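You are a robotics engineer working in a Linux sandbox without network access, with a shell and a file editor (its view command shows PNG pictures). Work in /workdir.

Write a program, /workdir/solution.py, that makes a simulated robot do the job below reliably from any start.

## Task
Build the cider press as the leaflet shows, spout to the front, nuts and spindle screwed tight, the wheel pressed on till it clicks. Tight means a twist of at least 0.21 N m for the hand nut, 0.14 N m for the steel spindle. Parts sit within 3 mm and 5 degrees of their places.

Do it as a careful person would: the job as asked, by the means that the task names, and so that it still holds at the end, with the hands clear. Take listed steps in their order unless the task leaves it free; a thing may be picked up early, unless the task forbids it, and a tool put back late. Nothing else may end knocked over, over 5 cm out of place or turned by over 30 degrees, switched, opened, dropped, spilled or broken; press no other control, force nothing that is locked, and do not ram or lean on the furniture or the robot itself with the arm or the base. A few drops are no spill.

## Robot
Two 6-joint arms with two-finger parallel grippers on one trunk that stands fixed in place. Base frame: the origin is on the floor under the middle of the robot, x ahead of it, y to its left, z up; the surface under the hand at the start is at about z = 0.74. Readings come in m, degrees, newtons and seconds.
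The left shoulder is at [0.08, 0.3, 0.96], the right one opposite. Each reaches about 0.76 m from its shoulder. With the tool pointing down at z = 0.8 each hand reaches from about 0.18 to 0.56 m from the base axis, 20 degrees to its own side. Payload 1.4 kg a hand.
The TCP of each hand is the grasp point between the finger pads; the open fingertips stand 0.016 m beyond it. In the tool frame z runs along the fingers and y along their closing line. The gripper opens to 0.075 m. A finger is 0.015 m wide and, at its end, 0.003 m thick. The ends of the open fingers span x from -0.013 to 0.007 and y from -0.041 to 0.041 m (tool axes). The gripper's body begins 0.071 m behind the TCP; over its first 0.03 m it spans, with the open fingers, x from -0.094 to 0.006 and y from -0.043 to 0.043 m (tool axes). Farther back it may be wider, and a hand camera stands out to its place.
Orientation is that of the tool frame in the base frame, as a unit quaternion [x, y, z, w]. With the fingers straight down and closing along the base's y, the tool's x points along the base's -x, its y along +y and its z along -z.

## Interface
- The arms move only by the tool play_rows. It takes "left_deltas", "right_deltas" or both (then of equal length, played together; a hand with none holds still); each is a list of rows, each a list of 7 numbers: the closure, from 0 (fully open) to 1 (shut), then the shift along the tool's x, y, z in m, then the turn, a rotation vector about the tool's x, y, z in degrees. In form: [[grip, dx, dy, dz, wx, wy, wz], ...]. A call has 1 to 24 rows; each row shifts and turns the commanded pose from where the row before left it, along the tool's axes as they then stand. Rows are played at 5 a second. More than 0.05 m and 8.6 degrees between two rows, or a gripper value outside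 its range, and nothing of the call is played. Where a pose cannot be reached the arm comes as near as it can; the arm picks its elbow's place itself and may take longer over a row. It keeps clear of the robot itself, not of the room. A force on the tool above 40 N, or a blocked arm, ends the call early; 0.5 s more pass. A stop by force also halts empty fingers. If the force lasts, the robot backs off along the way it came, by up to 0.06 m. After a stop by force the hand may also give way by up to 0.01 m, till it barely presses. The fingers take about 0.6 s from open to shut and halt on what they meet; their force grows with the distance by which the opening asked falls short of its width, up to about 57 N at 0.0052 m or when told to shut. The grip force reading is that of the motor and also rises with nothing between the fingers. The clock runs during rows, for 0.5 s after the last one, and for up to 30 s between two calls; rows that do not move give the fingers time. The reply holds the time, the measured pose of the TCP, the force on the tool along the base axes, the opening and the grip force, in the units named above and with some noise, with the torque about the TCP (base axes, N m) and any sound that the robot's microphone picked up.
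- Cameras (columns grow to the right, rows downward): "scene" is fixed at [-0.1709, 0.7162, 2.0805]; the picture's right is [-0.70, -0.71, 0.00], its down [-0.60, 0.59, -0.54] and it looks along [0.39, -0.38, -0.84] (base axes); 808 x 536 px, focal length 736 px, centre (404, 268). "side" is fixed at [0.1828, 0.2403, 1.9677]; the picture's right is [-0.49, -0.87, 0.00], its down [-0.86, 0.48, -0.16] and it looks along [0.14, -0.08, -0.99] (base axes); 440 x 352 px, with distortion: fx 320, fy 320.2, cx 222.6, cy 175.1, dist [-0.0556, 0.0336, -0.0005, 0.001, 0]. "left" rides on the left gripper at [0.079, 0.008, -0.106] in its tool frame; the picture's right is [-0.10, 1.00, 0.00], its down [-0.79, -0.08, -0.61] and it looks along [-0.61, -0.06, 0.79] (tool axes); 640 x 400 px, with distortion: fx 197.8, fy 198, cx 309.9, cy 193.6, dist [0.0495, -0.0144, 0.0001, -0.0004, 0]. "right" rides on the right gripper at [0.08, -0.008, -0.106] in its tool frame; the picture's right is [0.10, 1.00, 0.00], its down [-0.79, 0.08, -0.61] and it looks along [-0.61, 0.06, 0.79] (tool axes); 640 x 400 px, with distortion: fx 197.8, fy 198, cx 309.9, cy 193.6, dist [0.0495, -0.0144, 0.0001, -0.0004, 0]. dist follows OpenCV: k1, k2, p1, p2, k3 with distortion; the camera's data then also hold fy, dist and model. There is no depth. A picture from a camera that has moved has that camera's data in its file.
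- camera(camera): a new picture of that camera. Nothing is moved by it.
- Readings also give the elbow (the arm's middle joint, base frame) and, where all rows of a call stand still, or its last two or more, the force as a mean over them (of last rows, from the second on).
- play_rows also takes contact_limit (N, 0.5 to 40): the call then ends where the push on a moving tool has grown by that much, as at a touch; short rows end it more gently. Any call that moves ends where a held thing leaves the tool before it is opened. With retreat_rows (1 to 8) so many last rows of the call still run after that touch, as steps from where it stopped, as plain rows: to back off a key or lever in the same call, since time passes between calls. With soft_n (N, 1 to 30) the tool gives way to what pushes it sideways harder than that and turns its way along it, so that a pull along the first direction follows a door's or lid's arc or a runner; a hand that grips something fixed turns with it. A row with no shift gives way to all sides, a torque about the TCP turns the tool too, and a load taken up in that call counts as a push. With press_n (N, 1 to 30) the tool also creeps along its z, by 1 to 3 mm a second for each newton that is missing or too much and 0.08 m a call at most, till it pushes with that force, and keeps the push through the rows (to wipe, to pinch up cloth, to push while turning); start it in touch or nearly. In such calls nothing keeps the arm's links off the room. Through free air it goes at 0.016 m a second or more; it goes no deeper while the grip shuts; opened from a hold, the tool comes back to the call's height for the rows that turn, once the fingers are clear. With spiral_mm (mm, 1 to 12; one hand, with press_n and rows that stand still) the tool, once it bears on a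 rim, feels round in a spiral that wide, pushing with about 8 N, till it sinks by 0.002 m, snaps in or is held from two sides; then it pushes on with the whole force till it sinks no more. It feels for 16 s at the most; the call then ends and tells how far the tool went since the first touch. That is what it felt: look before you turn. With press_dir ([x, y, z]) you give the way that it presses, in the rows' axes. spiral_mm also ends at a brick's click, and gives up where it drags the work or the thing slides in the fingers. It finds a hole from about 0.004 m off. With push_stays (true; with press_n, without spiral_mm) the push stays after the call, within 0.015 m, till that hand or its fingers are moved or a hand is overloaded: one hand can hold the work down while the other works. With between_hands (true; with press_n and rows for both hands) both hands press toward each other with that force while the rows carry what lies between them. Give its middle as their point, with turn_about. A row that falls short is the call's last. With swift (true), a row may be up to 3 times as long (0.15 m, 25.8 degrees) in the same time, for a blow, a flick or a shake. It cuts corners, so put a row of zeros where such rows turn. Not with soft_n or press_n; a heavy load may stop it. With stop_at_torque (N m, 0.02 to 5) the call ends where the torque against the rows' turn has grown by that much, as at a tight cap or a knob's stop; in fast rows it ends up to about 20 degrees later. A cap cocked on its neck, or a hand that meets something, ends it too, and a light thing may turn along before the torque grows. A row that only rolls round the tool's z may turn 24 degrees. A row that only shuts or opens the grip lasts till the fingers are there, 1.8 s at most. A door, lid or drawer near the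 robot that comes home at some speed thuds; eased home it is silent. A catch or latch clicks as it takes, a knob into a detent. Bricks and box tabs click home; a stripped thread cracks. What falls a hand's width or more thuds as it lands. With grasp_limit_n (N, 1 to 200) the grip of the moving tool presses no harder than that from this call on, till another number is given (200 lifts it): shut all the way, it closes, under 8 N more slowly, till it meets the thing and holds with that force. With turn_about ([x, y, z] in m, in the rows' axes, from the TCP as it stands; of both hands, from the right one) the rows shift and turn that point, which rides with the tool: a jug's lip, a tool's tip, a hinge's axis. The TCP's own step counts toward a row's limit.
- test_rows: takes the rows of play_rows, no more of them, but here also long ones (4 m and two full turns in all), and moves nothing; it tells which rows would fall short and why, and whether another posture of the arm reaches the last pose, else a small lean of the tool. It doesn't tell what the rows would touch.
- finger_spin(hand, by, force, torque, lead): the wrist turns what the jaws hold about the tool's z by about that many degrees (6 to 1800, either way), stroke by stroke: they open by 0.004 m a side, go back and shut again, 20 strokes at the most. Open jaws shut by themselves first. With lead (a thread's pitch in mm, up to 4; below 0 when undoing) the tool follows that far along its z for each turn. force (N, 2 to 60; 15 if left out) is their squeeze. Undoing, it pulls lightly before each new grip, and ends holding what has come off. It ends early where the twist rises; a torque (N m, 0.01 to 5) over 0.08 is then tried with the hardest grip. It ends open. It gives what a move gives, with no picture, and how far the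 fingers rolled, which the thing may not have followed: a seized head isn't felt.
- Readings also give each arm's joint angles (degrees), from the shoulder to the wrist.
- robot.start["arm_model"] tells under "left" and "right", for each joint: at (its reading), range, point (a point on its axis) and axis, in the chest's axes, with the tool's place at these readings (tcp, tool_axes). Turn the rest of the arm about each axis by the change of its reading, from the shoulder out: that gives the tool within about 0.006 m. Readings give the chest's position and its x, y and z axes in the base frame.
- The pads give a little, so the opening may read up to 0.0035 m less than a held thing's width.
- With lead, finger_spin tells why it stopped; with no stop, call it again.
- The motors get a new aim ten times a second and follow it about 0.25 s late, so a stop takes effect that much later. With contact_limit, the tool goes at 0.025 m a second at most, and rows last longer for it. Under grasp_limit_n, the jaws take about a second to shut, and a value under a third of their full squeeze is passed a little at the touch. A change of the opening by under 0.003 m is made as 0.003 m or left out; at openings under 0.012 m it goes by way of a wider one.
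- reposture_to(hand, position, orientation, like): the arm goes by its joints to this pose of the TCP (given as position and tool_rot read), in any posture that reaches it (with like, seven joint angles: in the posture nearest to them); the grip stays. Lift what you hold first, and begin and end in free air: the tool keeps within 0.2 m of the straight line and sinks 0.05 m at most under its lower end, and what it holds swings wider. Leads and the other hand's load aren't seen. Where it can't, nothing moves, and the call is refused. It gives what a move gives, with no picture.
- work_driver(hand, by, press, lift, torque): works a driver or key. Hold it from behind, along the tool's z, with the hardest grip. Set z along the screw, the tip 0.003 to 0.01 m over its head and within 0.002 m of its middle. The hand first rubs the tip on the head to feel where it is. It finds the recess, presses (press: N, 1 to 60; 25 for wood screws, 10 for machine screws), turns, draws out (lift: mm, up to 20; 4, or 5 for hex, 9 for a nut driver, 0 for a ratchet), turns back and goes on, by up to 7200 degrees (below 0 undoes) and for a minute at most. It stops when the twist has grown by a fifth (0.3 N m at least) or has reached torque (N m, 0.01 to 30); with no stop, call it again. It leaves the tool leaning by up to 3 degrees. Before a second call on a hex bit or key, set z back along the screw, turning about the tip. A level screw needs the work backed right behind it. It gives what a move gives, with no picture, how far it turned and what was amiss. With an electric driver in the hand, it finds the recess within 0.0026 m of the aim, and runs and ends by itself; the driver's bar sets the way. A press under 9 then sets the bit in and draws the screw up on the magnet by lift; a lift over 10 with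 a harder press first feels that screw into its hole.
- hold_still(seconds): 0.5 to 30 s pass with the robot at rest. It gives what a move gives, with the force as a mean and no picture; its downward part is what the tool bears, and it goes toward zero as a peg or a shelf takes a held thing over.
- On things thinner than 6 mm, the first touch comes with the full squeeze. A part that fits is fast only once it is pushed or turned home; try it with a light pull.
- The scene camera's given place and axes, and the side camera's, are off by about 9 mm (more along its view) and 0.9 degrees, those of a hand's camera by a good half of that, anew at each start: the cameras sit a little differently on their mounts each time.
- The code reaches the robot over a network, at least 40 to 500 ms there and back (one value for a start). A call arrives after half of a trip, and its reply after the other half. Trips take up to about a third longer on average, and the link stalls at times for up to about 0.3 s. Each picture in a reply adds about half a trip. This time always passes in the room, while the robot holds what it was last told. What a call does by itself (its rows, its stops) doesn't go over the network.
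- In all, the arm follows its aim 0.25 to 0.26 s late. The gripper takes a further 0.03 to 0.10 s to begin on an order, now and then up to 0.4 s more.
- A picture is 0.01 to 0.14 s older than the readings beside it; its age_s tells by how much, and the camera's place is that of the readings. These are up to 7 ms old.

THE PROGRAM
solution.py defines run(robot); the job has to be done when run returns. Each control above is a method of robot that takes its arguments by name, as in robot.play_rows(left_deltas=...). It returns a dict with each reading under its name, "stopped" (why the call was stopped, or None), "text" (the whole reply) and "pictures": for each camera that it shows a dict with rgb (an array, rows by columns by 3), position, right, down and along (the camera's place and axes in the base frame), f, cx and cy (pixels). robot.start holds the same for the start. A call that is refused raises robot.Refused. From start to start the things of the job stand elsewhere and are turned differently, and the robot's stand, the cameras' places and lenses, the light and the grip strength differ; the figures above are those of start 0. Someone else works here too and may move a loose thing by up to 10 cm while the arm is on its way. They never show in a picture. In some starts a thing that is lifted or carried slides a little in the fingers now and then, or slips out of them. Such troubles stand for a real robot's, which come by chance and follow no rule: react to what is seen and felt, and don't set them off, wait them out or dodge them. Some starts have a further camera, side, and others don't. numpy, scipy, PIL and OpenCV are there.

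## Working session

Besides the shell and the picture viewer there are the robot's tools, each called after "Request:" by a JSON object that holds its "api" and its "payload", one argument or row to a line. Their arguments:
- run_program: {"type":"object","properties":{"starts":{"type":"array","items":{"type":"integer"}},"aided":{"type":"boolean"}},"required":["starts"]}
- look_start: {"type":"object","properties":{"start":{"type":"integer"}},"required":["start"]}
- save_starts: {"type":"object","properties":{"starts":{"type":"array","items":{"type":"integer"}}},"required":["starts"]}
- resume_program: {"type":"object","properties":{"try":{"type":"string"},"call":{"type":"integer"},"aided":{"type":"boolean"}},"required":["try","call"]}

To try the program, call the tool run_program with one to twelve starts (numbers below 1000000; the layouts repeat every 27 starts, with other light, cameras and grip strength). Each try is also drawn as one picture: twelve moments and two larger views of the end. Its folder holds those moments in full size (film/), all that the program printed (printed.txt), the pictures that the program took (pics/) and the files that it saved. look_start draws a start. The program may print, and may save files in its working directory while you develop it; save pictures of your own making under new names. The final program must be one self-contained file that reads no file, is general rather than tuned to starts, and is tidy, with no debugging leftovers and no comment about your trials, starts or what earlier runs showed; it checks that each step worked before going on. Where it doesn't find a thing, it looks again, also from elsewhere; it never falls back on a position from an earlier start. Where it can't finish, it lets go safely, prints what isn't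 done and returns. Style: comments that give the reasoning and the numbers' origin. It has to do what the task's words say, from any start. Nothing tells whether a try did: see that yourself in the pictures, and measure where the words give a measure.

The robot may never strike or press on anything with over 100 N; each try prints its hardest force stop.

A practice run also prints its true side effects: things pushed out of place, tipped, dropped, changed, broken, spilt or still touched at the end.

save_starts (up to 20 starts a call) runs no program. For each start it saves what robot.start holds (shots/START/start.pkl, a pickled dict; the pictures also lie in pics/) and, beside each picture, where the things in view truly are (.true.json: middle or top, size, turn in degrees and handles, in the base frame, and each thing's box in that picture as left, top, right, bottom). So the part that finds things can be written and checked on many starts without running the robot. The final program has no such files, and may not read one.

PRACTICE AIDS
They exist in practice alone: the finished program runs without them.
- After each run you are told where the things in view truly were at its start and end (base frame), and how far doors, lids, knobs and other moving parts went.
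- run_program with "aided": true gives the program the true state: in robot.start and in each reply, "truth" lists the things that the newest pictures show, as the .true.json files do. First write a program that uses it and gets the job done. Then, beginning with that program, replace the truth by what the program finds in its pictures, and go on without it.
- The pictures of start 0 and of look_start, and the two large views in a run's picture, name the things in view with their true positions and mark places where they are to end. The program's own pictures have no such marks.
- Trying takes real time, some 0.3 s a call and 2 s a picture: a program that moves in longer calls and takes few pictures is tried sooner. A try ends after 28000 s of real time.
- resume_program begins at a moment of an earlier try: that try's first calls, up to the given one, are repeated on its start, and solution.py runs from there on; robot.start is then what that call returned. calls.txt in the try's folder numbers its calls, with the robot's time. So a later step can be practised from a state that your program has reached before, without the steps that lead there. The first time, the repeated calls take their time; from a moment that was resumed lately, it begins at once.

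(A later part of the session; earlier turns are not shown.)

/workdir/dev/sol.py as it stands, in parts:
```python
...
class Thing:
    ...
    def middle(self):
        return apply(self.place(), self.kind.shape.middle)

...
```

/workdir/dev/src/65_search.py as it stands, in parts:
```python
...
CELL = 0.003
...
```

```bash
cd /workdir/dev/src; cat 50_arm.py 60_world.py
```

```text
# --------------------------------------------------------------------------------------
# An arm: where it truly is, and how to get it somewhere in spite of its soft, sticky joints.
# --------------------------------------------------------------------------------------

# Each joint pulls like a spring toward its command, in N m a degree (measured against a fixed rod).
STIFFNESS = np.radians([80.0, 80, 80, 10, 10, 10])
# Half the play between motor and link, in degrees (readings against the motion seen in pictures).
PLAY = np.array([0.17, 0, 0, 0.06, 0.15, 0.06])

# What the readings do not know, each with six numbers, and how large it is to be expected: the joints'
# zeros, their bending in degrees a N m, the place of the shoulder, the camera's seat on the hand, and a
# small rest that wanders with the posture.
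ZEROS, BENDING, STAND, MOUNT, WANDER = (slice(k, k + 6) for k in range(0, 30, 6))
USUAL_ERRORS = np.r_[np.zeros(6), 0.06, 0.03, 0.03, 0.15, 0.15, 0.1, np.zeros(18)]
ERROR_SPREAD = np.r_[np.full(6, 2.0), 0.001, 0.05, 0.05, 0.2, 0.2, 0.15, 0.009, 0.009, 0.009, 0.7, 0.7, 0.01,
                     0.0032, 0.0032, 0.0065, 0.6, 0.6, 0.6, 0.0006, 0.0006, 0.0006, 0.14, 0.14, 0.14]


class Trouble(Exception):
    """A step did not go as planned; the text says what was seen."""


class Arm:
    def __init__(self, robot, hand):
        self.robot, self.hand = robot, hand
        self.errors = USUAL_ERRORS.copy()
        # How far the command has to lead a joint that turns forward or back.  Every free move corrects these.
        self.lead = {1: np.array([0.55, 1.25, 0.85, 0.85, 0.9, 0.7]), -1: -np.array([0.55, 1.25, 0.75, 1.1, 0.9, 0.7])}
        self.held, self.opening, self.joints = None, WIDEST, None
        # Till the table has been looked over, the hand stays above the rods, the tallest things on it.
        self.floor = TABLE_Z + ROD_TOP * MM
        self.note(robot.start)
        self.mount = inverse(self.read) @ Picture(robot.start["pictures"][hand]).pose
        self.command = self.joints

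    # ---- Where the arm is.

    def note(self, reply):
        """Take in a reply's readings.  A link follows its motor only once the play is used up."""
        self.read = pose_of(Rotation.from_quat(reply[self.hand + "_tool_rot"]), reply[self.hand + "_position"])
        motors = joints_for(self.hand, self.read)
        self.joints = motors if self.joints is None else np.clip(self.joints, motors - PLAY, motors + PLAY)
        self.width, self.reply = reply[self.hand + "_width"], reply

    def load(self, links):
        """Joint torques that carry the held part."""
        if self.held is None:
            return 0.0
        middle = (links[-1] @ self.held.pose @ (*self.held.kind.shape.middle, 1))[..., :3]
        return joint_torques(links, middle, 9.81 * self.held.kind.mass * UP)

    def _bent(self, joints, errors):
        links = frames(self.hand, joints)
        return errors[..., ZEROS] + errors[..., BENDING] * (own_weight(links) - self.load(links))

    def _stand(self, errors):
        return shoulder(self.hand) @ from_step(errors[..., STAND]) @ inverse(shoulder(self.hand))

    def links(self, joints=None, errors=None):
        """True poses of the links and, last, of the tool."""
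        joints, errors = self.joints if joints is None else joints, self.errors if errors is None else errors
        stand = self._stand(errors)
        links = [stand @ link for link in frames(self.hand, joints + self._bent(joints, errors))]
        return links[:-1] + [links[-1] @ from_step(errors[..., WANDER])]

    def tool(self, joints=None, errors=None):
        return self.links(joints, errors)[-1]

    def camera(self, joints=None, errors=None):
        errors = self.errors if errors is None else errors
        return self.tool(joints, errors) @ self.mount @ from_step(errors[..., MOUNT])

    def joints_to(self, tool):
        """Readings at which the tool truly has this pose."""
        true = joints_for(self.hand, inverse(self._stand(self.errors)) @ tool @ inverse(from_step(self.errors[WANDER])))
        return true - self._bent(true - self.errors[ZEROS], self.errors)

    def outline(self):
        """The arm as a scene, to keep clear of and to hide what lies behind it."""
        links = self.links()
        blobs = [part for middle, radius in zip(balls_at(links) / MM, BALLS[:, 4])
                 for part in rod(radius, -radius, radius, HIDDEN, shift(*middle), sides=6)]
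        return [(hand_shape(round(self.width / MM)), links[-1]), (Shape(blobs), np.eye(4))]

    # ---- Moving.

    def pin(self, pose):
        """Make the command known.  Rows only add to it, and neither its start nor a stop is reported."""
        self.note(self.robot.reposture_to(hand=self.hand, position=pose[:3, 3].tolist(),
                                          orientation=Rotation.from_matrix(pose[:3, :3]).as_quat().tolist()))
        self.command = joints_for(self.hand, pose)

    def play(self, commands, openings=None, **options):
        """Send joint commands as rows, split where they would pass the limits of a row."""
        rows = []
        for command, opening in zip(commands, openings or itertools.repeat(self.opening)):
            command = np.clip(command, np.maximum(LOW, [-180, -180, STRAIGHT + 3, -180, -180, -180]), HIGH)
            for count in itertools.count(1):
                poses = frames(self.hand, np.linspace(self.command, command, count + 1))[-1]
                steps = to_step(inverse(poses[:-1]) @ poses[1:])
                if size(steps[:, :3]).max() < 0.049 and size(steps[:, 3:]).max() < 8.5:
                    break
            rows += [[1 - opening / WIDEST, *step] for step in steps.tolist()]
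            self.command, self.opening = command, opening
        for chunk in np.array_split(rows, -(-len(rows) // 24)):
            reply = self.robot.play_rows(**{self.hand + "_deltas": chunk.tolist()}, **options)
            self.note(reply)
            if reply["stopped"]:
                self.pin(self.read)
                raise Trouble(f"the {self.hand} arm was stopped: {reply['stopped']}")

    def aim(self, joints, way=0):
        """Command that moves each joint the given way to these angles, or with way 0 holds it there."""
        lead = np.where(way > 0, self.lead[1], np.where(way < 0, self.lead[-1], (self.lead[1] + self.lead[-1]) / 2))
        return joints + lead + self.load(frames(self.hand, joints)) / STIFFNESS

    def _rows_through(self, stops, pace):
        """Joint angles for each row on the way through these postures, easing in and out."""
        stops = np.vstack([self.joints, stops])
        tools = frames(self.hand, stops)[-1]
        turns = np.abs(np.diff(stops, axis=0))
        length = np.maximum.reduce([size(np.diff(tools[:, :3, 3], axis=0)) / 0.04, turns[:, :3].max(1) / 5.5,
                                    size(to_step(inverse(tools[:-1]) @ tools[1:])[:, 3:]) / 7, turns.max(1) / 8])
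        reached = np.r_[0, np.cumsum(length / pace + 1e-6)]
        count = int(reached[-1] + 1 + min(reached[-1], 1.5))
        speed = np.minimum(np.minimum(np.arange(count) + 1.5, count - np.arange(count)), 2.5)
        return np.stack([np.interp(np.cumsum(speed) / speed.sum() * reached[-1], reached, joint) for joint in stops.T], 1)

    def follow(self, stops, pace=1.0, free=True, opening=None):
        """Go through these postures and rest at the last.  In free air, learn from what is missing there."""
        path, start = self._rows_through(stops, pace), self.joints
        change = np.diff(np.vstack([start, path]), axis=0)
        ways = np.sign(change) * (np.abs(change) > 0.004)
        commands = [*self.aim(path, ways)] + [self.aim(path[-1], ways[-1])] * 2 + [self.aim(path[-1])]
        self.opening = self.opening if opening is None else opening
        self.joints = np.where(np.abs(change).sum(0) > 1, path[-1] - ways[-1], start)
        self.play(commands)
        if free:
            short = np.clip(path[-1] - self.joints, -0.7, 0.7)
            # A joint that has not broken loose lacks more lead than it lacks angle.
            short += 0.07 * ways[-1] * (np.abs(self.joints - start) < 0.5 * np.abs(path[-1] - start))
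            for way in (1, -1):
                self.lead[way] = self.lead[way] + short * (ways[-1] == way) * [1, 1, 1, 0.6, 0.6, 0.6]

    def line(self, tool, start=None):
        """Postures on a straight way of the tool to this pose."""
        start = self.tool() if start is None else start
        step = to_step(inverse(start) @ tool)
        count = 1 + int(size(step[:3]) / 0.012 + size(step[3:]) / 6)
        return self.joints_to(start @ from_step(step * np.linspace(0, 1, count + 1)[1:, None]))

    def toward(self, tool, point, lever):
        """The posture that brings a point of the tool nearest to where this pose has it.

        The wrist joints slip in jumps of about half a degree, so they stay where they are when they are
        that near, and the three smooth joints make up for it.  `lever` is the miss in m that one
        degree of lean counts as.
        """
        goal = self.joints_to(tool)
        still = np.abs(goal - self.joints) < [0, 0, 0, 0.55, 0.5, 0.45]
        links = self.links(goal)
        axes, places = joint_axes(links)
        slopes = np.r_[np.radians(np.cross(axes, apply(tool, point) - places)).T, lever * axes.T]
        change = np.where(still, self.joints - goal, 0)
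        change[:3] = -np.linalg.lstsq(slopes[:, :3], slopes @ change, rcond=None)[0]
        return np.where(np.abs(goal + change - self.joints) < 0.015, self.joints, goal + change)

    def settle(self, tool, within, point=(0, 0, 0), lever=0.0004, tries=6):
        """Correct in free air till a point of the tool is within so much of its place.  Returns the miss."""
        for left in range(tries, -1, -1):
            miss = apply(self.tool(), point) - apply(tool, point)
            lean = size(to_step(inverse(self.tool()) @ tool)[3:])
            if not left or (size(miss * [1, 1, 0.6]) < within and lean < 1.0 + 400 * within):
                return miss
            self.follow([self.toward(tool, point, lever)])

    def set_fingers(self, opening, **options):
        """Open or shut at rest.  The last row gives the fingers time to arrive."""
        self.play([self.aim(self.joints)] * 3, [self.opening, opening, opening], **options)
# --------------------------------------------------------------------------------------
# What is believed about arms and things: one Kalman filter, fed with the edges in pictures.
# --------------------------------------------------------------------------------------

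# How far a thing's pose may be off, as a step along and about upright axes through its middle.
SEEN_FROM_AFAR = (0.005, 0.005, 0.0001, 0.05, 0.05, 5)
SET_DOWN = (0.0015, 0.0015, 0.0001, 0.05, 0.05, 2)
SEATED = (0.0008, 0.0008, 0.0006, 0.5, 0.5, 1)
# The same in the tool's axes: the pads set the closing line, the rest can slide and swing.
GRIPPED = np.array([0.001, 0.0003, 0.001, 0.6, 1.2, 0.6])
# What a single picture gets wrong about any shape, however many edge points it has.
FIT_ERROR = np.diag(np.array([0.00015, 0.00015, 0.00015, 0.08, 0.08, 0.08]) ** 2)


class Thing:
    """A thing with its pose, which is given in the tool's axes while an arm holds it."""

    def __init__(self, kind, slot):
        self.kind, self.slot, self.pose, self.holder = kind, slot, None, None
        self.seated = False
        # How many points of its outline the last picture should show, and the share that it did show.
        self.points, self.match = 0, 0.0

    def place(self):
        return self.pose if self.holder is None else self.holder.tool() @ self.pose

    def middle(self):
        return apply(self.place(), self.kind.shape.middle)

    def confirmed(self):
        return self.points >= 8 and self.match > (0.35 if STEEL in self.kind.shape.stuff[:1] else 0.45)


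class Shot:
    """A hand camera's picture with the robot as it stood."""

    def __init__(self, arm, other):
        self.arm, self.joints, self.width = arm, arm.joints, round(arm.width / MM)
        self.picture = Picture(arm.robot.camera(camera=arm.hand)["pictures"][arm.hand])
        self.other = other.outline()

    def aim(self):
        """Bring the picture's pose up to date with the calibration.  Returns the robot as a scene."""
        self.picture.pose = self.arm.camera(self.joints)
        return [(hand_shape(self.width), self.arm.tool(self.joints))] + self.other


class World:
    def __init__(self, arms):
        self.arms, self.things = arms, []
        self.slots = {arm: np.arange(30) + 30 * k for k, arm in enumerate(arms)}
        self.cov = np.diag(np.tile(ERROR_SPREAD, 2) ** 2)
        self.last_joints = {arm: arm.joints for arm in arms}

    def other(self, arm):
        return self.arms[1 - self.arms.index(arm)]

    def all_of(self, kind):
        return [thing for thing in self.things if thing.kind is kind]

    def scene(self, without=()):
        return [(thing.kind.shape, thing.place()) for thing in self.things if thing not in without]

    def add(self, kind, pose, spread=SEEN_FROM_AFAR):
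        self.things.append(Thing(kind, np.arange(6) + len(self.cov)))
        self.cov = np.pad(self.cov, (0, 6))
        self.put(self.things[-1], pose, spread)
        return self.things[-1]

    def put(self, thing, pose, spread, holder=None):
        """Start afresh with a thing's pose, lying or held."""
        if thing.holder is not None:
            thing.holder.held = None
        if holder is not None:
            holder.held = thing
        thing.pose, thing.holder = pose, holder
        self.cov[thing.slot], self.cov[:, thing.slot] = 0, 0
        self.loosen(thing, spread)

    def loosen(self, thing, spread):
        """Allow for a thing having moved: a held one about the TCP, a lying one about its middle."""
        about = np.eye(4) if thing.holder is not None else shift(*thing.middle())
        carry = carry_step(inverse(thing.pose) @ about) * spread
        self.cov[np.ix_(thing.slot, thing.slot)] += carry @ carry.T

    def _wander(self, arm, joints):
        """The unexplained rest of an arm's error is forgotten over about 15 degrees of travel."""
        kept = np.exp(-(size(joints - self.last_joints[arm]) + 0.3) / 15)
        slot = self.slots[arm][WANDER]
        arm.errors[WANDER] *= kept
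        self.cov[slot] *= kept
        self.cov[:, slot] *= kept
        self.cov[slot, slot] += (1 - kept ** 2) * ERROR_SPREAD[WANDER] ** 2
        self.last_joints[arm] = joints

    def _drift(self, arm, place, joints):
        """How each error of an arm moves its tool or camera, as steps in the base frame."""
        nudges = np.vstack([np.zeros(30), np.diag(ERROR_SPREAD * 0.01)])
        poses = place(np.tile(joints, (31, 1)), arm.errors + nudges)
        drift = np.zeros((6, len(self.cov)))
        drift[:, self.slots[arm]] = to_step(poses[1:] @ inverse(poses[0])).T / (ERROR_SPREAD * 0.01)
        return drift

    def _ties(self, shot):
        """For each thing, and last for the fingers: how the filter's numbers move it against the camera."""
        camera = self._drift(shot.arm, shot.arm.camera, shot.joints)
        tools = {arm: self._drift(arm, arm.tool, shot.joints if arm is shot.arm else arm.joints) for arm in self.arms}
        ties = []
        for thing in self.things:
            ties.append(carry_step(inverse(thing.place())) @ (tools.get(thing.holder, 0) - camera))
            ties[-1][:, thing.slot] += np.eye(6)
        return np.array(ties + [carry_step(inverse(shot.arm.tool(shot.joints))) @ (tools[shot.arm] - camera)])

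    def _state(self):
        return [arm.errors for arm in self.arms], [thing.pose for thing in self.things]

    def _set_state(self, state, change):
        for arm, errors in zip(self.arms, state[0]):
            arm.errors = errors + change[self.slots[arm]]
        for thing, pose in zip(self.things, state[1]):
            thing.pose = pose @ from_step(change[thing.slot])

    def steer(self, shot, thing, pose):
        """Take in that a picture roughly shows a thing at this pose, when the arm is too far off for edges."""
        tie = self._ties(shot)[self.things.index(thing)]
        rough = np.diag(np.array([0.008, 0.008, 0.03, 6, 6, 3]) ** 2)
        gain = self.cov @ tie.T @ np.linalg.inv(tie @ self.cov @ tie.T + rough)
        self._set_state(self._state(), gain @ to_step(inverse(thing.pose) @ pose))

    def _fit(self, shot, state, skipped, widest):
        """Match the edges of all things but the skipped ones, first widely and then ever more closely."""
        prior, change = np.linalg.inv(self.cov), np.zeros(len(self.cov))
        self._set_state(state, change)
        ties, reach, made = self._ties(shot), None, None
        for left in range(9, -1, -1):
            scene = self.scene() + shot.aim()
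            camera = shot.picture.pose
            views = inverse(camera) @ np.array([pose for _, pose in scene])
            if made is None or np.abs(shot.picture.pixels(edges.seen(views)) - made).max() > 2.5 and left % 2:
                near = [k for k, thing in enumerate(self.things) if thing not in skipped
                        and size(thing.middle() - camera[:3, 3]) < 0.3 + 4 * thing.kind.shape.radius]
                edges = Edges(shot.picture, camera, scene, near + [len(self.things)])
                made = shot.picture.pixels(edges.seen(views))
            if not len(made):
                return edges, np.zeros(0), self.cov, change
            slopes, owners = edges.slopes(views), np.unique(edges.owner)
            if reach is None:
                reach = np.full(len(ties), 3.0)
                for k in owners:
                    own = slopes[edges.owner == k]
                    doubt = np.sqrt(((own @ ties[k] @ self.cov @ ties[k].T) * own).sum(1).mean())
                    reach[k] = np.clip(3 * doubt, 3, widest)
            edges.search(views, reach[edges.owner])
            misses = edges.misses(views)
            weights = (np.clip(edges.strength / 0.12, 0, 1) ** 2 * np.where(edges.sure, 2.0, 0.6)
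                       / (1 + (3 * misses / reach[edges.owner]) ** 2) ** 2 * (2 / reach[edges.owner]) ** 2)
            total, pull = prior.copy(), np.zeros(len(prior))
            for k in owners:
                own = edges.owner == k
                weighted = slopes[own].T * weights[own]
                firm = weighted @ slopes[own]
                eased = np.linalg.inv(np.eye(6) + firm @ FIT_ERROR * (1 if k < len(self.things) else 9))
                total += ties[k].T @ eased @ firm @ ties[k]
                pull += ties[k].T @ eased @ (weighted @ misses[own] + firm @ ties[k] @ change)
            step = np.linalg.solve(total, pull) - change
            change = change + step
            self._set_state(state, change)
            misses = misses - np.einsum("ni,ni->n", slopes, (ties @ step)[edges.owner])
            if not left or (reach.max() <= 2 and np.abs(misses - edges.misses(views)).mean() < 0.12):
                return edges, misses, np.linalg.inv(total), change
            reach = np.maximum(reach * 0.62, 2)

    def absorb(self, shot, widest=18):
        """Correct arms and things by a picture.  Things that it does not bear out are left out and marked."""
        self._wander(shot.arm, shot.joints)
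        if self.other(shot.arm).held is not None:
            self._wander(self.other(shot.arm), self.other(shot.arm).joints)
        shot.picture.balance(self.scene() + shot.aim())
        state, skipped = self._state(), []
        for _ in range(2):
            edges, misses, cov, change = self._fit(shot, state, skipped, widest)
            met = (edges.strength > 0.05) & (np.abs(misses) < 1.1)
            for k, thing in enumerate(self.things):
                own = (edges.owner == k) & edges.outline
                own &= edges.sure | ((own & edges.sure).sum() < 0.4 * own.sum())
                if thing not in skipped:
                    thing.points, thing.match = own.sum(), met[own].mean() if own.any() else 0.0
            doubtful = [thing for thing in self.things if thing.points and not thing.confirmed()]
            if skipped or not doubtful:
                break
            skipped = doubtful
        self.cov = (cov + cov.T) / 2
        shot.aim()
        return change

    def look(self, arm):
        shot = Shot(arm, self.other(arm))
        self.absorb(shot)
        return shot
```

```bash
cd /workdir/dev/src; cat 65_search.py 70_routes.py 80_survey.py; cat ../devrun.py ../build.py; cat /workdir/solution.py
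```

```text
# --------------------------------------------------------------------------------------
# Finding things anywhere on the table, from pictures laid out as if seen from above.
# --------------------------------------------------------------------------------------

CELL = 0.003


def stuff_layers(picture):
    """For each stuff how much each pixel looks like it, from 0 to 1; for steel its brightness instead."""
    red, green, blue = np.moveaxis(picture.rgb + 0.04, -1, 0)
    bright = (red + green + blue) / 3
    redness, warmth = (red - green) / red, (green - blue) / green

    def ramp(value, low, high):
        return np.clip((value - low) / (high - low), 0, 1)

    return {RED: ramp(redness - 0.9 * warmth, 0.2, 0.42),
            WOOD: ramp(warmth, 0.14, 0.3) * ramp(redness, 0.08, 0.2) * (1 - ramp(redness - 0.9 * warmth, 0.2, 0.42)),
            BLACK: (1 - ramp(bright, 0.42, 0.62)) * (1 - ramp(redness, 0.15, 0.3)),
            STEEL: 2.5 * np.log(bright + 0.1)}


def pattern(shape, rest):
    """Points to know a lying shape by: on its upper edges (with their directions), within it, and beside it."""
    corners = apply(rest, shape.corners)
    x, y = np.meshgrid(*(np.arange(corners[:, k].min() - 0.012, corners[:, k].max() + 0.012, 0.0015) for k in (0, 1)),
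                       indexing="ij")
    above = shift(z=TABLE_Z + 4)
    rays = unit(np.stack([x, y, np.full(x.shape, -4.0)], -1).reshape(-1, 3))
    depth = first_hits(above, rays, [(shape, moved(rest, TABLE_Z * UP))])[0]
    height = np.maximum(4 + depth * rays[:, 2], 0).reshape(x.shape).astype(np.float32)
    top = cv2.dilate(height, np.ones((3, 3)))
    slope = [cv2.GaussianBlur(part, (0, 0), 1) for part in np.gradient(height)]
    brink = (top - height > 0.0035) & (np.hypot(*slope) > 0.0005)
    beside = (cv2.dilate(height, np.ones((13, 13))) > 0.002) & (cv2.dilate(height, np.ones((7, 7))) < 0.002)
    rng = np.random.default_rng(0)

    def some(mask, count, *columns):
        return rng.permutation(np.stack([column[mask] for column in columns], 1))[:count]

    within = rng.permutation(apply(rest, shape.cloud))[:20]
    return (some(brink, 130, x, y, top, np.degrees(np.arctan2(slope[1], slope[0]))),
            np.vstack([some(cv2.erode(height, np.ones((3, 3))) > 0.002, 40, x, y, height), within]),
            some(beside, 50, x, y, np.minimum(cv2.dilate(height, np.ones((13, 13))), 0.03) / 2))


class Chart:
    """A stretch of table as several pictures show it, at any height.  Known things are left blank."""

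    def __init__(self, shots, known, middle, half):
        self.x, self.y = (np.arange(middle[k] - half[k] - 0.16, middle[k] + half[k] + 0.16, CELL) for k in (0, 1))
        self.sources, self.levels = [], {}
        for shot in shots:
            scene, picture = known + shot.aim(), shot.picture
            grid = picture.grid(4)
            blank = first_hits(picture.pose, picture.rays(grid.reshape(-1, 2)), scene)[3] >= 0
            blank = cv2.dilate(blank.reshape(grid.shape[:2]).astype(np.float32), np.ones((3, 3)))
            layers = stuff_layers(picture)
            layers[HIDDEN] = 1 - cv2.resize(blank, picture.rgb.shape[1::-1])
            self.sources.append((picture, layers, {}))

    def level(self, stuff, height):
        """At this height: how much each cell looks like the stuff, and the edges there as a doubled angle."""
        height = round(height / 0.005) * 0.005 if height < 0.035 else round(height / 0.015) * 0.015
        if (stuff, height) not in self.levels:
            sums, total = 0, 0.15
            x, y = np.meshgrid(self.x[::4], self.y[::4], indexing="ij")
            for picture, layers, _ in self.sources:
                seen = apply(inverse(picture.pose), np.stack([x, y, np.full(x.shape, TABLE_Z + height)], -1))
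                coarse = np.dstack([picture.pixels(seen), (0.3 / size(seen)) ** 3 * (seen[..., 2] > 0.05)])
                fine = cv2.warpAffine(coarse.astype(np.float32), np.eye(2, 3) * 4, (len(self.y), len(self.x)))
                weight = fine[..., 2] * picture.inside(fine[..., :2]) * picture.sample(fine[..., :2], layers[HIDDEN])
                look = picture.sample(fine[..., :2], layers[stuff])
                along_x, along_y = (cv2.Sobel(look, -1, k, 1 - k) / 4 for k in (0, 1))
                square = along_x ** 2 + along_y ** 2
                edges = np.stack([along_x ** 2 - along_y ** 2, 2 * along_x * along_y]) / (square + 0.08)
                sums = sums + weight * np.vstack([[square / (square + 0.15) if stuff == STEEL else look], edges])
                total = total + weight
            self.levels[stuff, height] = sums / total
        return self.levels[stuff, height]

    def best(self, kind, rest, yaws=None):
        """Score and pose of the best match for a kind of thing that lies in this way."""
        stuff, rim = kind.shape.stuff[0], int(0.16 / CELL)
        brink, within, beside = pattern(kind.shape, rest)
        period = 360 / kind.turns if rest[2, 2] > 0.99 else 360
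        # From one yaw to the next the thing's far end moves by about three cells.
        count = 1 if period <= 360 / ROUND else int(np.ceil(period * kind.shape.radius / 0.5))
        best = (-np.inf, None)
        for yaw in np.arange(count) * period / count if yaws is None else yaws:
            score = 0
            for points, share in ((brink, None), (within, 1), (beside, -1)):
                for point, cell in zip(points, np.round(apply(turn_z(yaw), points[:, :3])[:, :2] / CELL).astype(int)):
                    layers = self.level(stuff, point[2])[:, rim + cell[0]:cell[0] - rim, rim + cell[1]:cell[1] - rim]
                    if share is None:
                        angle = np.radians(2 * (point[3] + yaw))
                        score += layers[1] * float(np.cos(angle) / len(points))
                        score += layers[2] * float(np.sin(angle) / len(points))
                    else:
                        score += layers[0] * (share / len(points))
            i, j = np.unravel_index(score.argmax(), score.shape)
            if score[i, j] > best[0]:
                best = (score[i, j], shift(self.x[rim + i], self.y[rim + j], TABLE_Z) @ turn_z(yaw) @ rest)
        return best
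# --------------------------------------------------------------------------------------
# Keeping clear: of the table, the things, the other arm and the robot's own stand.
# --------------------------------------------------------------------------------------

STAND_FRONT = 0.13


def clearance(arm, joints, opening, scene, extra=0.0, carried=None):
    """For each posture the least free room, as a share of the room wanted there; under 0 is a collision.

    The room wanted grows from 1.5 mm at the fingertips, which the camera watches, to 9 mm at the rest of
    the arm, and is at least `extra`.  `carried` is a shape with its pose in the tool's axes.
    """
    fingers = finger_points(round(opening / MM))
    cloud = np.zeros((0, 3)) if carried is None else apply(carried[1], carried[0].cloud)
    radii = np.r_[BALLS[:, 4] * MM, fingers[:, 3], np.zeros(len(cloud))]
    wanted = np.r_[np.full(len(BALLS), 9 * MM), 1.5 * MM + 1.2 * fingers[:, 3], np.full(len(cloud), 2 * MM)]
    on_hand = np.r_[BALLS[:, 0] == 6, np.ones(len(radii) - len(BALLS), bool)]
    shares = []
    for chunk in np.array_split(np.arange(len(joints)), 1 + len(joints) // 120):
        links = arm.links(joints[chunk])
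        points = np.concatenate([balls_at(links), apply(links[-1], np.vstack([fingers[:, :3], cloud]))], 1)
        room = np.maximum(wanted, np.broadcast_to(extra, len(joints))[chunk, None])
        gaps = np.where(on_hand, np.minimum(points[..., 2] - arm.floor, points[..., 0] - STAND_FRONT), 1)
        for upper in np.flatnonzero(BALLS[:, 0] == 1):
            gaps = np.minimum(gaps, np.where(on_hand, size(points - points[:, [upper]]) - radii[upper], 1))
        flat, within = points.reshape(-1, 3), (radii + 2.5 * room).ravel()
        for shape, pose in scene:
            close = np.flatnonzero(((flat - apply(pose, shape.middle)) ** 2).sum(1) < (shape.radius + within) ** 2)
            if len(close):
                found = shape.distances(apply(inverse(pose), flat[close]), within[close])
                gaps.ravel()[close] = np.minimum(gaps.ravel()[close], found)
        shares.append(np.minimum((gaps - radii) / room, 2.5).min(1))
    return np.concatenate(shares)


def leaning(place, heading, tilt, roll=0.0):
    """A tool that leans from straight down toward a heading; with roll 0 its camera is underneath."""
    return moved(turn_z(heading) @ turn_y(180 - tilt) @ turn_z(roll), place)


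def heading_to(hand, place):
    return np.degrees(np.arctan2(*(place - shoulder(hand)[:3, 3])[..., 1::-1].T))


def travel(one, other):
    """Rough measure of the way between two postures, in tens of degrees of a large joint."""
    return size((one - other) * [1, 1, 1, 0.5, 0.5, 0.35]) / 10


def route(arm, goal, scene, opening, rng):
    """Postures that lead to the goal with 15 mm to spare, less only near the two ends."""
    carried = None if arm.held is None else (arm.held.kind.shape, arm.held.pose)
    ends = np.array([arm.joints, goal])
    tools = arm.tool(ends)
    least = np.minimum(clearance(arm, ends, opening, scene, carried=carried) - 0.1, 0.9)

    def is_free(one, other):
        joints = np.linspace(one, other, 4 + int(7 * travel(one, other)))
        steps = to_step((inverse(tools)[:, None] @ arm.tool(joints)).reshape(-1, 4, 4))
        away = (size(steps[:, :3]) + 0.002 * size(steps[:, 3:])).reshape(2, -1)
        needed = np.where(away.min(0) < 0.02, least[away.argmin(0)], 0.9)
        extra = np.clip(0.25 * away.min(0), 0, 0.015)
        return all((clearance(arm, joints[k::3], opening, scene, extra[k::3], carried) > needed[k::3]).all()
                   for k in range(3))

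    stops = []
    for tool in tools:
        inward = -unit((tool[:3, 3] - shoulder(arm.hand)[:3, 3]) * [1, 1, 0])
        for way in (inward, -tool[:3, 2], np.array([-1.0, 0, 0])):
            stops += [moved(tool, up * UP + back * way) for up, back in
                      ((0.05, 0), (0.13, 0), (0.02, 0.07), (0.07, 0.06), (0.16, 0.08), (0.04, 0.16), (0.22, 0.15))
                      if back or way is inward]
    blend = ends[0] + rng.random((30, 1)) * (ends[1] - ends[0])
    raised = blend + rng.normal([0, -22, 8, 0, 0, 0], [8, 14, 18, 18, 12, 12], (30, 6))
    nodes = np.vstack([arm.joints_to(np.array(stops)), raised])
    nodes = nodes[np.isfinite(strain(nodes))]
    nodes = np.vstack([ends, nodes[clearance(arm, nodes, opening, scene, 0.01, carried) > 0.9]])
    # Shortest way first; a leg is checked only when it is about to be used.
    queue, before = [(0.0, 0.0, 0, 0)], {}
    for _ in range(1500):
        if not queue:
            break
        _, cost, node, last = heapq.heappop(queue)
        if node in before or (node and not is_free(nodes[last], nodes[node])):
            continue
        before[node] = last
        if node == 1:
            path = [1]
            while before[path[-1]]:
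                path.append(before[path[-1]])
            return nodes[path[::-1]]
        for k in set(range(len(nodes))) - set(before):
            further = cost + travel(nodes[node], nodes[k]) + 0.5
            heapq.heappush(queue, (further + 2 * travel(nodes[k], goal), further, k, node))
    raise Trouble(f"no free way was found for the {arm.hand} arm")


def viewpoint(arm, target, distance, scene, rng, unlike=(), extra=0.025):
    """A free posture from which the camera sees the target unhidden, unlike the given postures if it can be."""
    count = 500
    # The fingers hide the lower half of the picture; its free part lies round this ray in the tool's axes.
    rays = unit(np.c_[np.full(count, -0.2), rng.uniform(-0.35, 0.35, count), np.ones(count)])
    ahead = arm.mount[:3, 3] + rays * distance * rng.uniform(0.85, 1.2, (count, 1))
    tools = leaning(target, heading_to(arm.hand, target) + rng.uniform(-70, 70, count), rng.uniform(-15, 65, count),
                    rng.uniform(-95, 95, count)) @ shift(*-ahead.T)
    joints = arm.joints_to(tools)
    cost = strain(joints) + 0.1 * travel(joints, arm.joints) + 0.02 * lean_of(tools @ turn_x(180))
    for seen in unlike:
        cost = cost + 4 * np.exp(-travel(joints, seen) / 3)
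    best = np.argsort(cost)[:min(np.isfinite(cost).sum(), 120)]
    if len(best):
        carried = None if arm.held is None else (arm.held.kind.shape, arm.held.pose)
        for k in best[clearance(arm, joints[best], arm.opening, scene, extra, carried) > 1]:
            eye = arm.camera(joints[k])[:3, 3]
            sight = target - eye
            if first_hits(shift(*eye), unit(sight)[None], scene)[0][0] > size(sight) - 0.03:
                return joints[k]
    return None
# --------------------------------------------------------------------------------------
# Getting about, and getting to know the table.
# --------------------------------------------------------------------------------------


class Bench:
    def __init__(self, robot):
        self.arms = [Arm(robot, hand) for hand in SIDE]
        self.world = World(self.arms)
        self.rng = np.random.default_rng(0)
        self.base = None

    def obstacles(self, arm, without=()):
        return self.world.scene([arm.held, *without]) + self.world.other(arm).outline()

    def go(self, arm, joints, opening=None):
        opening = arm.opening if opening is None else opening
        stops = route(arm, joints, self.obstacles(arm), max(opening, arm.width) if arm.held is None else arm.width,
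                      self.rng)
        arm.follow(stops, 1.0 if arm.held is None else 0.7, opening=opening)

    def park(self, arm):
        """High up and out to the arm's own side, where it is in nobody's way or view."""
        rest = np.array([52 * SIDE[arm.hand], -12, 92, 68, 0, 0])
        if travel(arm.joints, rest) > 0.5:
            self.go(arm, rest)

    def view(self, arm, target, distance, unlike=()):
        """A picture of a place, or None if this arm cannot see it."""
        joints = viewpoint(arm, np.asarray(target), distance, self.obstacles(arm), self.rng, unlike)
        if joints is None:
            return None
        self.go(arm, joints, WIDEST if arm.held is None else None)
        return Shot(arm, self.world.other(arm))

    def calibrate(self, arm):
        """Learn an arm's errors from the fixed base, seen in postures as unlike as can be."""
        shots, good = [], 0
        while good < 5:
            if len(shots) == 12:
                raise Trouble(f"the {arm.hand} camera did not find the base")
            # Before the base is found, look at the table in front of the robot.
            target = (0.57, 0, TABLE_Z) if self.base is None else self.base.pose[:3, 3]
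            shot = self.view(arm, target + self.rng.normal(0, 0.03, 3) * [1, 1, 0], 0.43 if good < 2 else 0.38,
                             [shot.joints for shot in shots])
            if shot is None:
                raise Trouble(f"the {arm.hand} arm has no way to look at the base")
            shots.append(shot)
            if good < 3:
                shot.picture.balance(shot.aim())
                chart = Chart([shot], [], target, (0.2, 0.35) if self.base is None else (0.1, 0.1))
                score, pose = chart.best(BASE, np.eye(4), np.arange(-24, 25, 4))
                if score < 0.45:
                    continue
                self.base = self.base or self.world.add(BASE, pose, (0.05, 0.05, 0.0001, 0.01, 0.01, 10))
                self.world.steer(shot, self.base, pose)
            self.world.absorb(shot)
            good += self.base.confirmed()
        return shots

    def look_over(self, arm, reaches, distance, unlike=()):
        """Pictures of the arm's own half of the table, at these (ahead, aside) from the base."""
        shots = []
        for ahead, aside in reaches:
            target = self.base.pose[:3, 3] + [ahead, aside * SIDE[arm.hand], 0]
            shot = self.view(arm, target, distance, unlike)
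            if shot is not None:
                self.world.absorb(shot)
                shots.append(shot)
        return shots

    def survey(self):
        shots = []
        for arm in self.arms:
            # Back and up is free: the arm came from there, and the rods stand farther out.
            arm.pin(moved(arm.read, (-0.04, 0, 0.11)))
        self.park(self.arms[1])
        for arm in self.arms:
            shots += self.calibrate(arm)
            shots += self.look_over(arm, ((-0.17, 0.05), (-0.13, 0.27), (0.1, 0.25), (0.05, 0.47), (-0.13, 0.47)), 0.37)
            self.park(arm)
        return shots
"""Development harness: counts calls, saves states for offline replay and for resume_program."""
import sys,time,pickle,copyreg,os,glob,traceback
sys.path.insert(0,'/workdir');sys.path.insert(0,'/workdir/dev')
import numpy as np,cv2
np.set_printoptions(precision=2,suppress=True,linewidth=200)
import sol
from sol import *
KINDS={k.name:k for k in vars(sol).values() if isinstance(k,Kind)}
def kind_named(n): return KINDS[n]
copyreg.pickle(Kind,lambda k:(kind_named,(k.name,)))
copyreg.pickle(Shape,lambda s:(Shape,(s.solids,)))
class Proxy:
    def __init__(s,robot): s.robot=robot;s.n=0;s.start=robot.start;s.Refused=robot.Refused;s.truth={};s.t=0;s.wait=0;s.last=None
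    def __getattr__(s,name):
        if name.startswith('__'): raise AttributeError(name)
        def call(**kw):
            t=time.time();s.n+=1;r=getattr(s.robot,name)(**kw);s.wait+=time.time()-t;s.t=r.get('t',s.t)
            if name=='camera': s.last=r
            return r
        return call
    def __reduce__(s): return (int,(s.n,))
def save(obj,name):
    with open(name,'wb') as f: pickle.dump(obj,f)
def strip(arm_list):
    for a in arm_list: a.reply={k:v for k,v in a.reply.items() if k!='pictures'}
VERBOSE=[1]
_absorb=World.absorb
def absorb(self,shot,*a,**k):
    rb=shot.arm.robot
    if isinstance(rb,Proxy):
        if not hasattr(shot,'n'): shot.n=rb.n;shot.truth=(rb.last or {}).get('truth')
        strip(self.arms);os.makedirs('st',exist_ok=True);rgb=shot.picture.rgb;shot.picture.rgb=None
        if not os.path.exists('st/%04d.pkl'%shot.n): save((self,shot),'st/%04d.pkl'%shot.n)
        shot.picture.rgb=rgb
    t=time.process_time();cam=shot.arm.camera(shot.joints);r=_absorb(self,shot,*a,**k)
    if VERBOSE[0]:
        d=to_step(inverse(cam)@shot.picture.pose)
        print('  #%s %s cam %.1fmm %.2f° (%.1fs)'%(getattr(shot,'n','?'),shot.arm.hand[0],size(d[:3])*1e3,size(d[3:]),time.process_time()-t),' '.join('%s%s%d/%d'%(x.kind.name[:3],'*' if x.holder else '',x.match*100,x.points) for x in self.things if x.points>7 and (VERBOSE[0]>1 or x.holder or not x.confirmed() or x.kind is BASE)))
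    return r
World.absorb=absorb
_shot=Shot.__init__
def shot_init(self,arm,other):
    _shot(self,arm,other)
    if isinstance(arm.robot,Proxy): self.n=arm.robot.n;self.truth=(arm.robot.last or {}).get('truth')
Shot.__init__=shot_init
def picfile(run,shot):
    if run.endswith('/'): run=run[:-1]
    return glob.glob(f'{run}/pics/*_{shot.arm.hand}.png'),shot.n
def load(run,n):
    """(world, shot) as they were before picture n was absorbed"""
    run=sorted(glob.glob(f'/workdir/runs/{run}*'))[-1] if not run.startswith('/') else run
    w,s=pickle.load(open(f'{run}/st/%04d.pkl'%n,'rb'))
    fs={int(os.path.basename(f).split('_')[0]):f for f in glob.glob(f'{run}/pics/*_{s.arm.hand}.png')}
    s.picture.rgb=cv2.imread(fs[min(k for k in fs if k>=n)])[...,::-1].astype(np.float32)
    return w,s
def draw(w,shot,scale=2,crop=None,extra=(),gamma=.8):
    pic=shot.picture;scene=w.scene()+list(extra);n=len(scene);scene+=shot.aim()
    im=np.clip((pic.rgb[...,::-1]/np.percentile(pic.rgb,90))**gamma*220,0,255).astype(np.uint8);im=cv2.resize(im,None,fx=scale,fy=scale,interpolation=cv2.INTER_CUBIC)
    e=Edges(pic,pic.pose,scene,range(n+1));views=inverse(pic.pose)@np.array([p for _,p in scene])
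    for (u,v),su in zip((pic.pixels(e.seen(views))+.5)*scale-.5,e.sure):
        cv2.circle(im,(int(round(u*8)),int(round(v*8))),5,(0,255,0) if su else (255,255,0),-1,cv2.LINE_AA,3)
    if crop is not None: im=im[int(crop[1]*scale):int(crop[3]*scale),int(crop[0]*scale):int(crop[2]*scale)]
    return im
def show(run,ns,scale=1.5,crop=(60,0,580,260),cols=2,fit=True,out='/workdir/tmp/a.png'):
    from montage import montage
    ims=[]
    for n in ns:
        w,s=load(run,n)
        if fit: w.absorb(s)
        ims.append(draw(w,s,scale,crop))
    cv2.imwrite(out,montage(ims,cols,labels=ns))
import glob,sys
def text(): return ''.join(open(f).read().rstrip('\n')+'\n\n' for f in sorted(glob.glob('/workdir/dev/src/*.py'))).rstrip('\n')+'\n'
open('/workdir/dev/sol.py','w').write(text())
import sys; sys.path.insert(0,'/workdir/dev')
from devrun import *
def run(robot):
    t=time.time();rb=Proxy(robot);b=Bench(rb)
    try:
        shots=b.survey()
    except Exception: traceback.print_exc(file=sys.stdout);return
    for s in shots: s.picture.rgb=s.picture.rgb.astype(np.float16)
    strip(b.arms);save((b,shots),'survey.pkl')
    print('base',to_step(b.base.pose)*[1e3,1e3,1e3,1,1,1],'time',time.time()-t,'wait',rb.wait,'robot',rb.t)
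    for a in b.arms: print(a.lead)
```

View /workdir/start0/pics/000_scene.png

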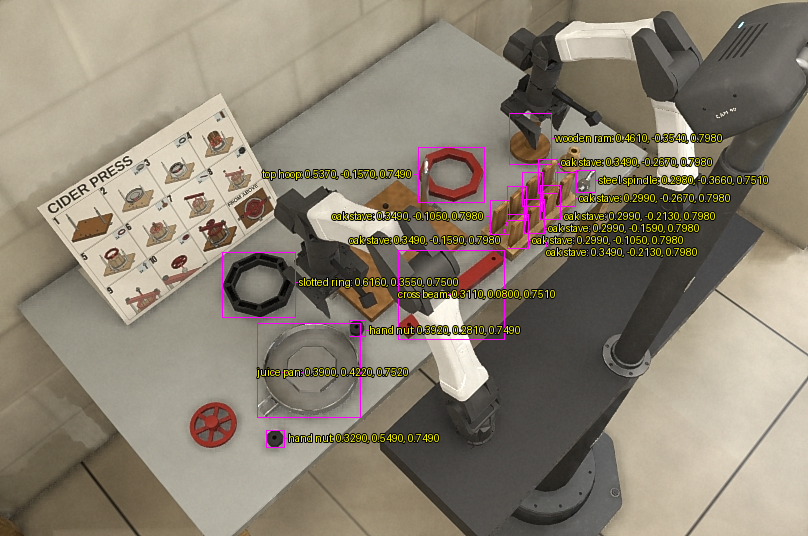

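```bash
cd /workdir; ls runs runs/010_start0 runs/010_start0/pics tmp start0 start0/pics; cat runs/010_start0/calls.txt | head -30; cat dev/layouts.py; cat montage.py
```

```text
runs:
003_start10
004_start11
004_start16
005_start0
006_start0
007_start0
007_start8
008_start0
009_start0
010_start0
010_start13

runs/010_start0:
calls.txt
film
film.png
pics
printed.txt
solution.py

runs/010_start0/pics:
000_left.json
000_left.png
000_right.json
000_right.png
000_scene.json
000_scene.png
000_side.json
000_side.png
006_left.json
006_left.png

start0:
pics

start0/pics:
000_left.json
000_left.png
000_right.json
000_right.png
000_scene.json
000_scene.png
000_side.json
000_side.png

tmp:
a.png
b.png
1 0.9 s reposture_to
2 1.9 s reposture_to
3 5.6 s play_rows
4 8.1 s play_rows
5 8.2 s camera
import json,glob,numpy as np
def layout(n):
    T={}
    for f in sorted(glob.glob(f'/workdir/shots/{n}/pics/*.true.json')):
        for t in json.load(open(f))['things']:
            T[(t['name'],tuple(t['centre']))]=t
    L={}
    for (k,_),t in T.items(): L.setdefault(k,[]).append(t)
    return L
if __name__=='__main__':
  d=lambda p:'%3.0f/%3.0f'%(100*np.hypot(p[0]-.06,p[1]-.3),100*np.hypot(p[0]-.06,p[1]+.3))
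  print('n  base xy       base    pan     ring    beam    yaw  hoop    ram     spind   stave(far from L, far from R) yaw nuts')
  for n in range(27):
    L=layout(n);p=np.array(L['juice pan'][0]['centre'][:2])-[0,.0165];b=p+[.105,-.305]
    g=lambda k:d(L[k][0]['centre']) if k in L else '   -   '
    S=np.array([t['centre'] for t in L['oak stave']])
    print('%2d %.3f %.3f'%(n,*b),d(b),d(p),g('slotted ring'),g('cross beam'),'%4.0f'%L['cross beam'][0]['yaw'],g('top hoop'),g('wooden ram'),g('steel spindle'),'%3.0f %3.0f %4.0f'%(100*np.hypot(S[:,0]-.06,S[:,1]-.3).max(),100*np.hypot(S[:,0]-.06,S[:,1]+.3).max(),L['oak stave'][0]['yaw']),len(S),[d(t['centre']) for t in L.get('hand nut',[])],L['juice pan'][0]['yaw'])
import sys,cv2,numpy as np
def montage(files,cols,scale=1,crop=None,labels=None):
    ims=[]
    for i,f in enumerate(files):
        im=cv2.imread(f) if isinstance(f,str) else f
        if crop: im=im[crop[1]:crop[3],crop[0]:crop[2]]
        if scale!=1: im=cv2.resize(im,None,fx=scale,fy=scale,interpolation=cv2.INTER_CUBIC if scale>1 else cv2.INTER_AREA)
        im=im.copy()
        if labels: cv2.putText(im,str(labels[i]),(4,16),cv2.FONT_HERSHEY_SIMPLEX,0.55,(0,255,255),2)
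        ims.append(im)
    h=max(i.shape[0] for i in ims);w=max(i.shape[1] for i in ims)
    rows=(len(ims)+cols-1)//cols
    out=np.zeros((rows*h,cols*w,3),np.uint8)
    for i,im in enumerate(ims):
        out[i//cols*h:i//cols*h+im.shape[0],i%cols*w:i%cols*w+im.shape[1]]=im
    return out
```

```bash
cd /workdir/dev; python - <<'E'
import re
p='src/65_search.py';s=open(p).read()
s=s.replace('''CELL = 0.003
''','''CELL = 0.003
# A chart reaches this far beyond where things are sought: half the base's diagonal and its surroundings.
RIM = 0.21
''')
s=s.replace("middle[k] - half[k] - 0.16, middle[k] + half[k] + 0.16","middle[k] - half[k] - RIM, middle[k] + half[k] + RIM").replace("int(0.16 / CELL)","int(RIM / CELL)")
open(p,'w').write(s)
p='devrun.py';s=open(p).read()
s=s.replace("fs[min(k for k in fs if k>=n)]","fs[n+1]")
open(p,'w').write(s)
E
python build.py; echo ok
```

```text
ok
```

Request:
{"api": "run_program", "payload": {
  "starts": [0,13],
  "aided": true
}}

```text
start 0: the program ran to its end; ended at 92 s after 47 calls; force stops 0; side effects: none; picture: runs/011_start0/film.png
truly, at the start (base frame, m): juice pan middle [0.39, 0.422, 0.752], turned -180.0 degrees; slotted ring middle [0.616, 0.355, 0.75], turned 120.0 degrees; oak stave middle [0.299, -0.105, 0.798], turned -90.0 degrees; oak stave middle [0.299, -0.159, 0.798], turned -90.0 degrees; oak stave middle [0.299, -0.213, 0.798], turned -90.0 degrees; oak stave middle [0.299, -0.267, 0.798], turned -90.0 degrees; oak stave middle [0.349, -0.105, 0.798], turned -90.0 degrees; oak stave middle [0.349, -0.159, 0.798], turned -90.0 degrees; oak stave middle [0.349, -0.213, 0.798], turned -90.0 degrees; oak stave middle [0.349, -0.267, 0.798], turned -90.0 degrees; top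 hoop middle [0.537, -0.157, 0.749], turned 26.0 degrees; wooden ram middle [0.461, -0.354, 0.798], turned 89.0 degrees; cross beam middle [0.311, 0.08, 0.751], turned -94.0 degrees; hand nut middle [0.329, 0.549, 0.749], turned -113.0 degrees; hand nut middle [0.392, 0.281, 0.749], turned -89.0 degrees; steel spindle middle [0.298, -0.366, 0.751], turned -77.0 degrees
truly, at the end (base frame, m): juice pan middle [0.39, 0.422, 0.752], turned -180.0 degrees; slotted ring middle [0.616, 0.355, 0.75], turned 120.0 degrees; oak stave middle [0.299, -0.105, 0.798], turned -90.0 degrees; oak stave middle [0.299, -0.159, 0.798], turned -90.0 degrees; oak stave middle [0.299, -0.213, 0.798], turned -90.0 degrees; oak stave middle [0.299, -0.267, 0.798], turned -90.0 degrees; oak stave middle [0.349, -0.105, 0.798], turned -90.0 degrees; oak stave middle [0.349, -0.159, 0.798], turned -90.0 degrees; oak stave middle [0.349, -0.213, 0.798], turned -90.0 degrees; oak stave middle [0.349, -0.267, 0.798], turned -90.0 degrees; top hoop middle [0.537, -0.157, 0.749], turned 26.0 degrees; wooden ram middle [0.461, -0.354, 0.798], turned 89.0 degrees; cross beam middle [0.311, 0.08, 0.751], turned -94.0 degrees; hand nut middle [0.329, 0.549, 0.749], turned -113.0 degrees; hand nut middle [0.392, 0.281, 0.749], turned -89.0 degrees; steel spindle middle [0.298, -0.366, 0.751], turned -77.0 degrees
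  #5 l cam 9.9mm 0.82° (0.0s) bas86/165
  #7 l cam 1.6mm 0.85° (0.0s) bas92/272
  #9 l cam 2.7mm 0.63° (0.0s) bas89/172
  #11 l cam 1.0mm 0.24° (0.0s) bas91/266
  #14 l cam 0.7mm 0.09° (0.0s) bas93/283
  #16 l cam 0.3mm 0.16° (0.0s) bas90/255
  #18 l cam 2.2mm 0.78° (0.0s) bas92/226
  #20 l cam 0.2mm 0.21° (0.0s) bas87/153
  #22 l cam 0.8mm 0.13° (0.0s) bas82/164
  #24 l cam 0.7mm 0.27° (0.0s) bas89/91
  #27 r cam 15.7mm 2.41° (0.1s) bas70/232
  #29 r cam 7.8mm 0.83° (0.0s) bas86/183
  #31 r cam 4.6mm 0.76° (0.0s) bas90/276
  #34 r cam 1.3mm 0.51° (0.0s) bas90/241
  #36 r cam 0.7mm 0.38° (0.0s) bas89/220
  #38 r cam 1.4mm 0.19° (0.0s) bas89/238
  #40 r cam 1.6mm 0.60° (0.0s) bas85/157
  #42 r cam 0.4mm 0.26° (0.0s) bas95/94
  #44 r cam 0.2mm 0.14° (0.0s) 
  #46 r cam 0.6mm 0.61° (0.0s) bas78/201
base [507.48 102.1  740.    -0.     0.     0.27] time 60.864405155181885 wait 58.499314069747925 robot 91.9
{1: array([0.81, 1.33, 1.05, 0.94, 1.25, 1.21]), -1: array([-0.9 , -0.69, -1.18, -1.27, -1.21, -1.03])}
{1: array([0.8 , 1.31, 0.94, 0.94, 1.07, 0.77]), -1: array([-0.53, -0.78, -1.13, -0.88, -0.88, -0.91])}

start 13: the program ran to its end; ended at 110 s after 53 calls; force stops 0; side effects: none; picture: runs/011_start13/film.png
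truly, at the start (base frame, m): juice pan middle [0.49, 0.522, 0.752], turned -180.0 degrees; slotted ring middle [0.703, 0.633, 0.75], turned -178.0 degrees; oak stave middle [0.401, -0.045, 0.798], turned -89.0 degrees; oak stave middle [0.402, -0.099, 0.798], turned -89.0 degrees; oak stave middle [0.403, -0.153, 0.798], turned -89.0 degrees; oak stave middle [0.404, -0.207, 0.798], turned -89.0 degrees; oak stave middle [0.451, -0.045, 0.798], turned -89.0 degrees; oak stave middle [0.452, -0.099, 0.798], turned -89.0 degrees; oak stave middle [0.453, -0.153, 0.798], turned -89.0 degrees; oak stave middle [0.454, -0.207, 0.798], turned -89.0 degrees; top hoop middle [0.687, -0.072, 0.749], turned -50.0 degrees; wooden ram middle [0.574, -0.322, 0.798], turned 173.0 degrees; cross beam middle [0.423, 0.149, 0.751], turned -98.0 degrees; hand nut middle [0.4, 0.631, 0.749], turned -98.0 degrees; hand nut middle [0.39, 0.339, 0.749], turned -91.0 degrees; steel spindle middle [0.54, -0.176, 0.751], turned -57.0 degrees
truly, at the end (base frame, m): juice pan middle [0.49, 0.522, 0.752], turned -180.0 degrees; slotted ring middle [0.703, 0.633, 0.75], turned -178.0 degrees; oak stave middle [0.401, -0.045, 0.798], turned -89.0 degrees; oak stave middle [0.402, -0.099, 0.798], turned -89.0 degrees; oak stave middle [0.403, -0.153, 0.798], turned -89.0 degrees; oak stave middle [0.404, -0.207, 0.798], turned -89.0 degrees; oak stave middle [0.451, -0.045, 0.798], turned -89.0 degrees; oak stave middle [0.452, -0.099, 0.798], turned -89.0 degrees; oak stave middle [0.453, -0.153, 0.798], turned -89.0 degrees; oak stave middle [0.454, -0.207, 0.798], turned -89.0 degrees; top hoop middle [0.687, -0.072, 0.749], turned -50.0 degrees; wooden ram middle [0.574, -0.322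, 0.798], turned 173.0 degrees; cross beam middle [0.423, 0.149, 0.751], turned -98.0 degrees; hand nut middle [0.4, 0.631, 0.749], turned -98.0 degrees; hand nut middle [0.39, 0.339, 0.749], turned -91.0 degrees; steel spindle middle [0.54, -0.176, 0.751], turned -57.0 degrees
  #5 l cam 7.8mm 1.56° (0.0s) bas90/297
  #7 l cam 4.0mm 1.06° (0.0s) bas91/210
  #9 l cam 5.0mm 0.52° (0.0s) bas91/229
  #12 l cam 2.0mm 0.06° (0.0s) bas94/219
  #14 l cam 0.9mm 0.31° (0.0s) bas85/220
  #16 l cam 2.2mm 0.36° (0.0s) bas88/270
  #18 l cam 1.0mm 0.21° (0.0s) bas93/175
  #20 l cam 3.7mm 0.57° (0.0s) bas93/273
  #23 l cam 0.7mm 0.26° (0.0s) 
  #25 l cam 0.0mm 0.01° (0.0s) 
Traceback (most recent call last):
  File "solution.py", line 6, in run
    shots=b.survey()
  File "/workdir/dev/sol.py", line 1308, in survey
    shots += self.calibrate(arm)
             ~~~~~~~~~~~~~~^^^^^
  File "/workdir/dev/sol.py", line 1276, in calibrate
    raise Trouble(f"the {arm.hand} arm has no way to look at the base")
sol.Trouble: the right arm has no way to look at the base
```

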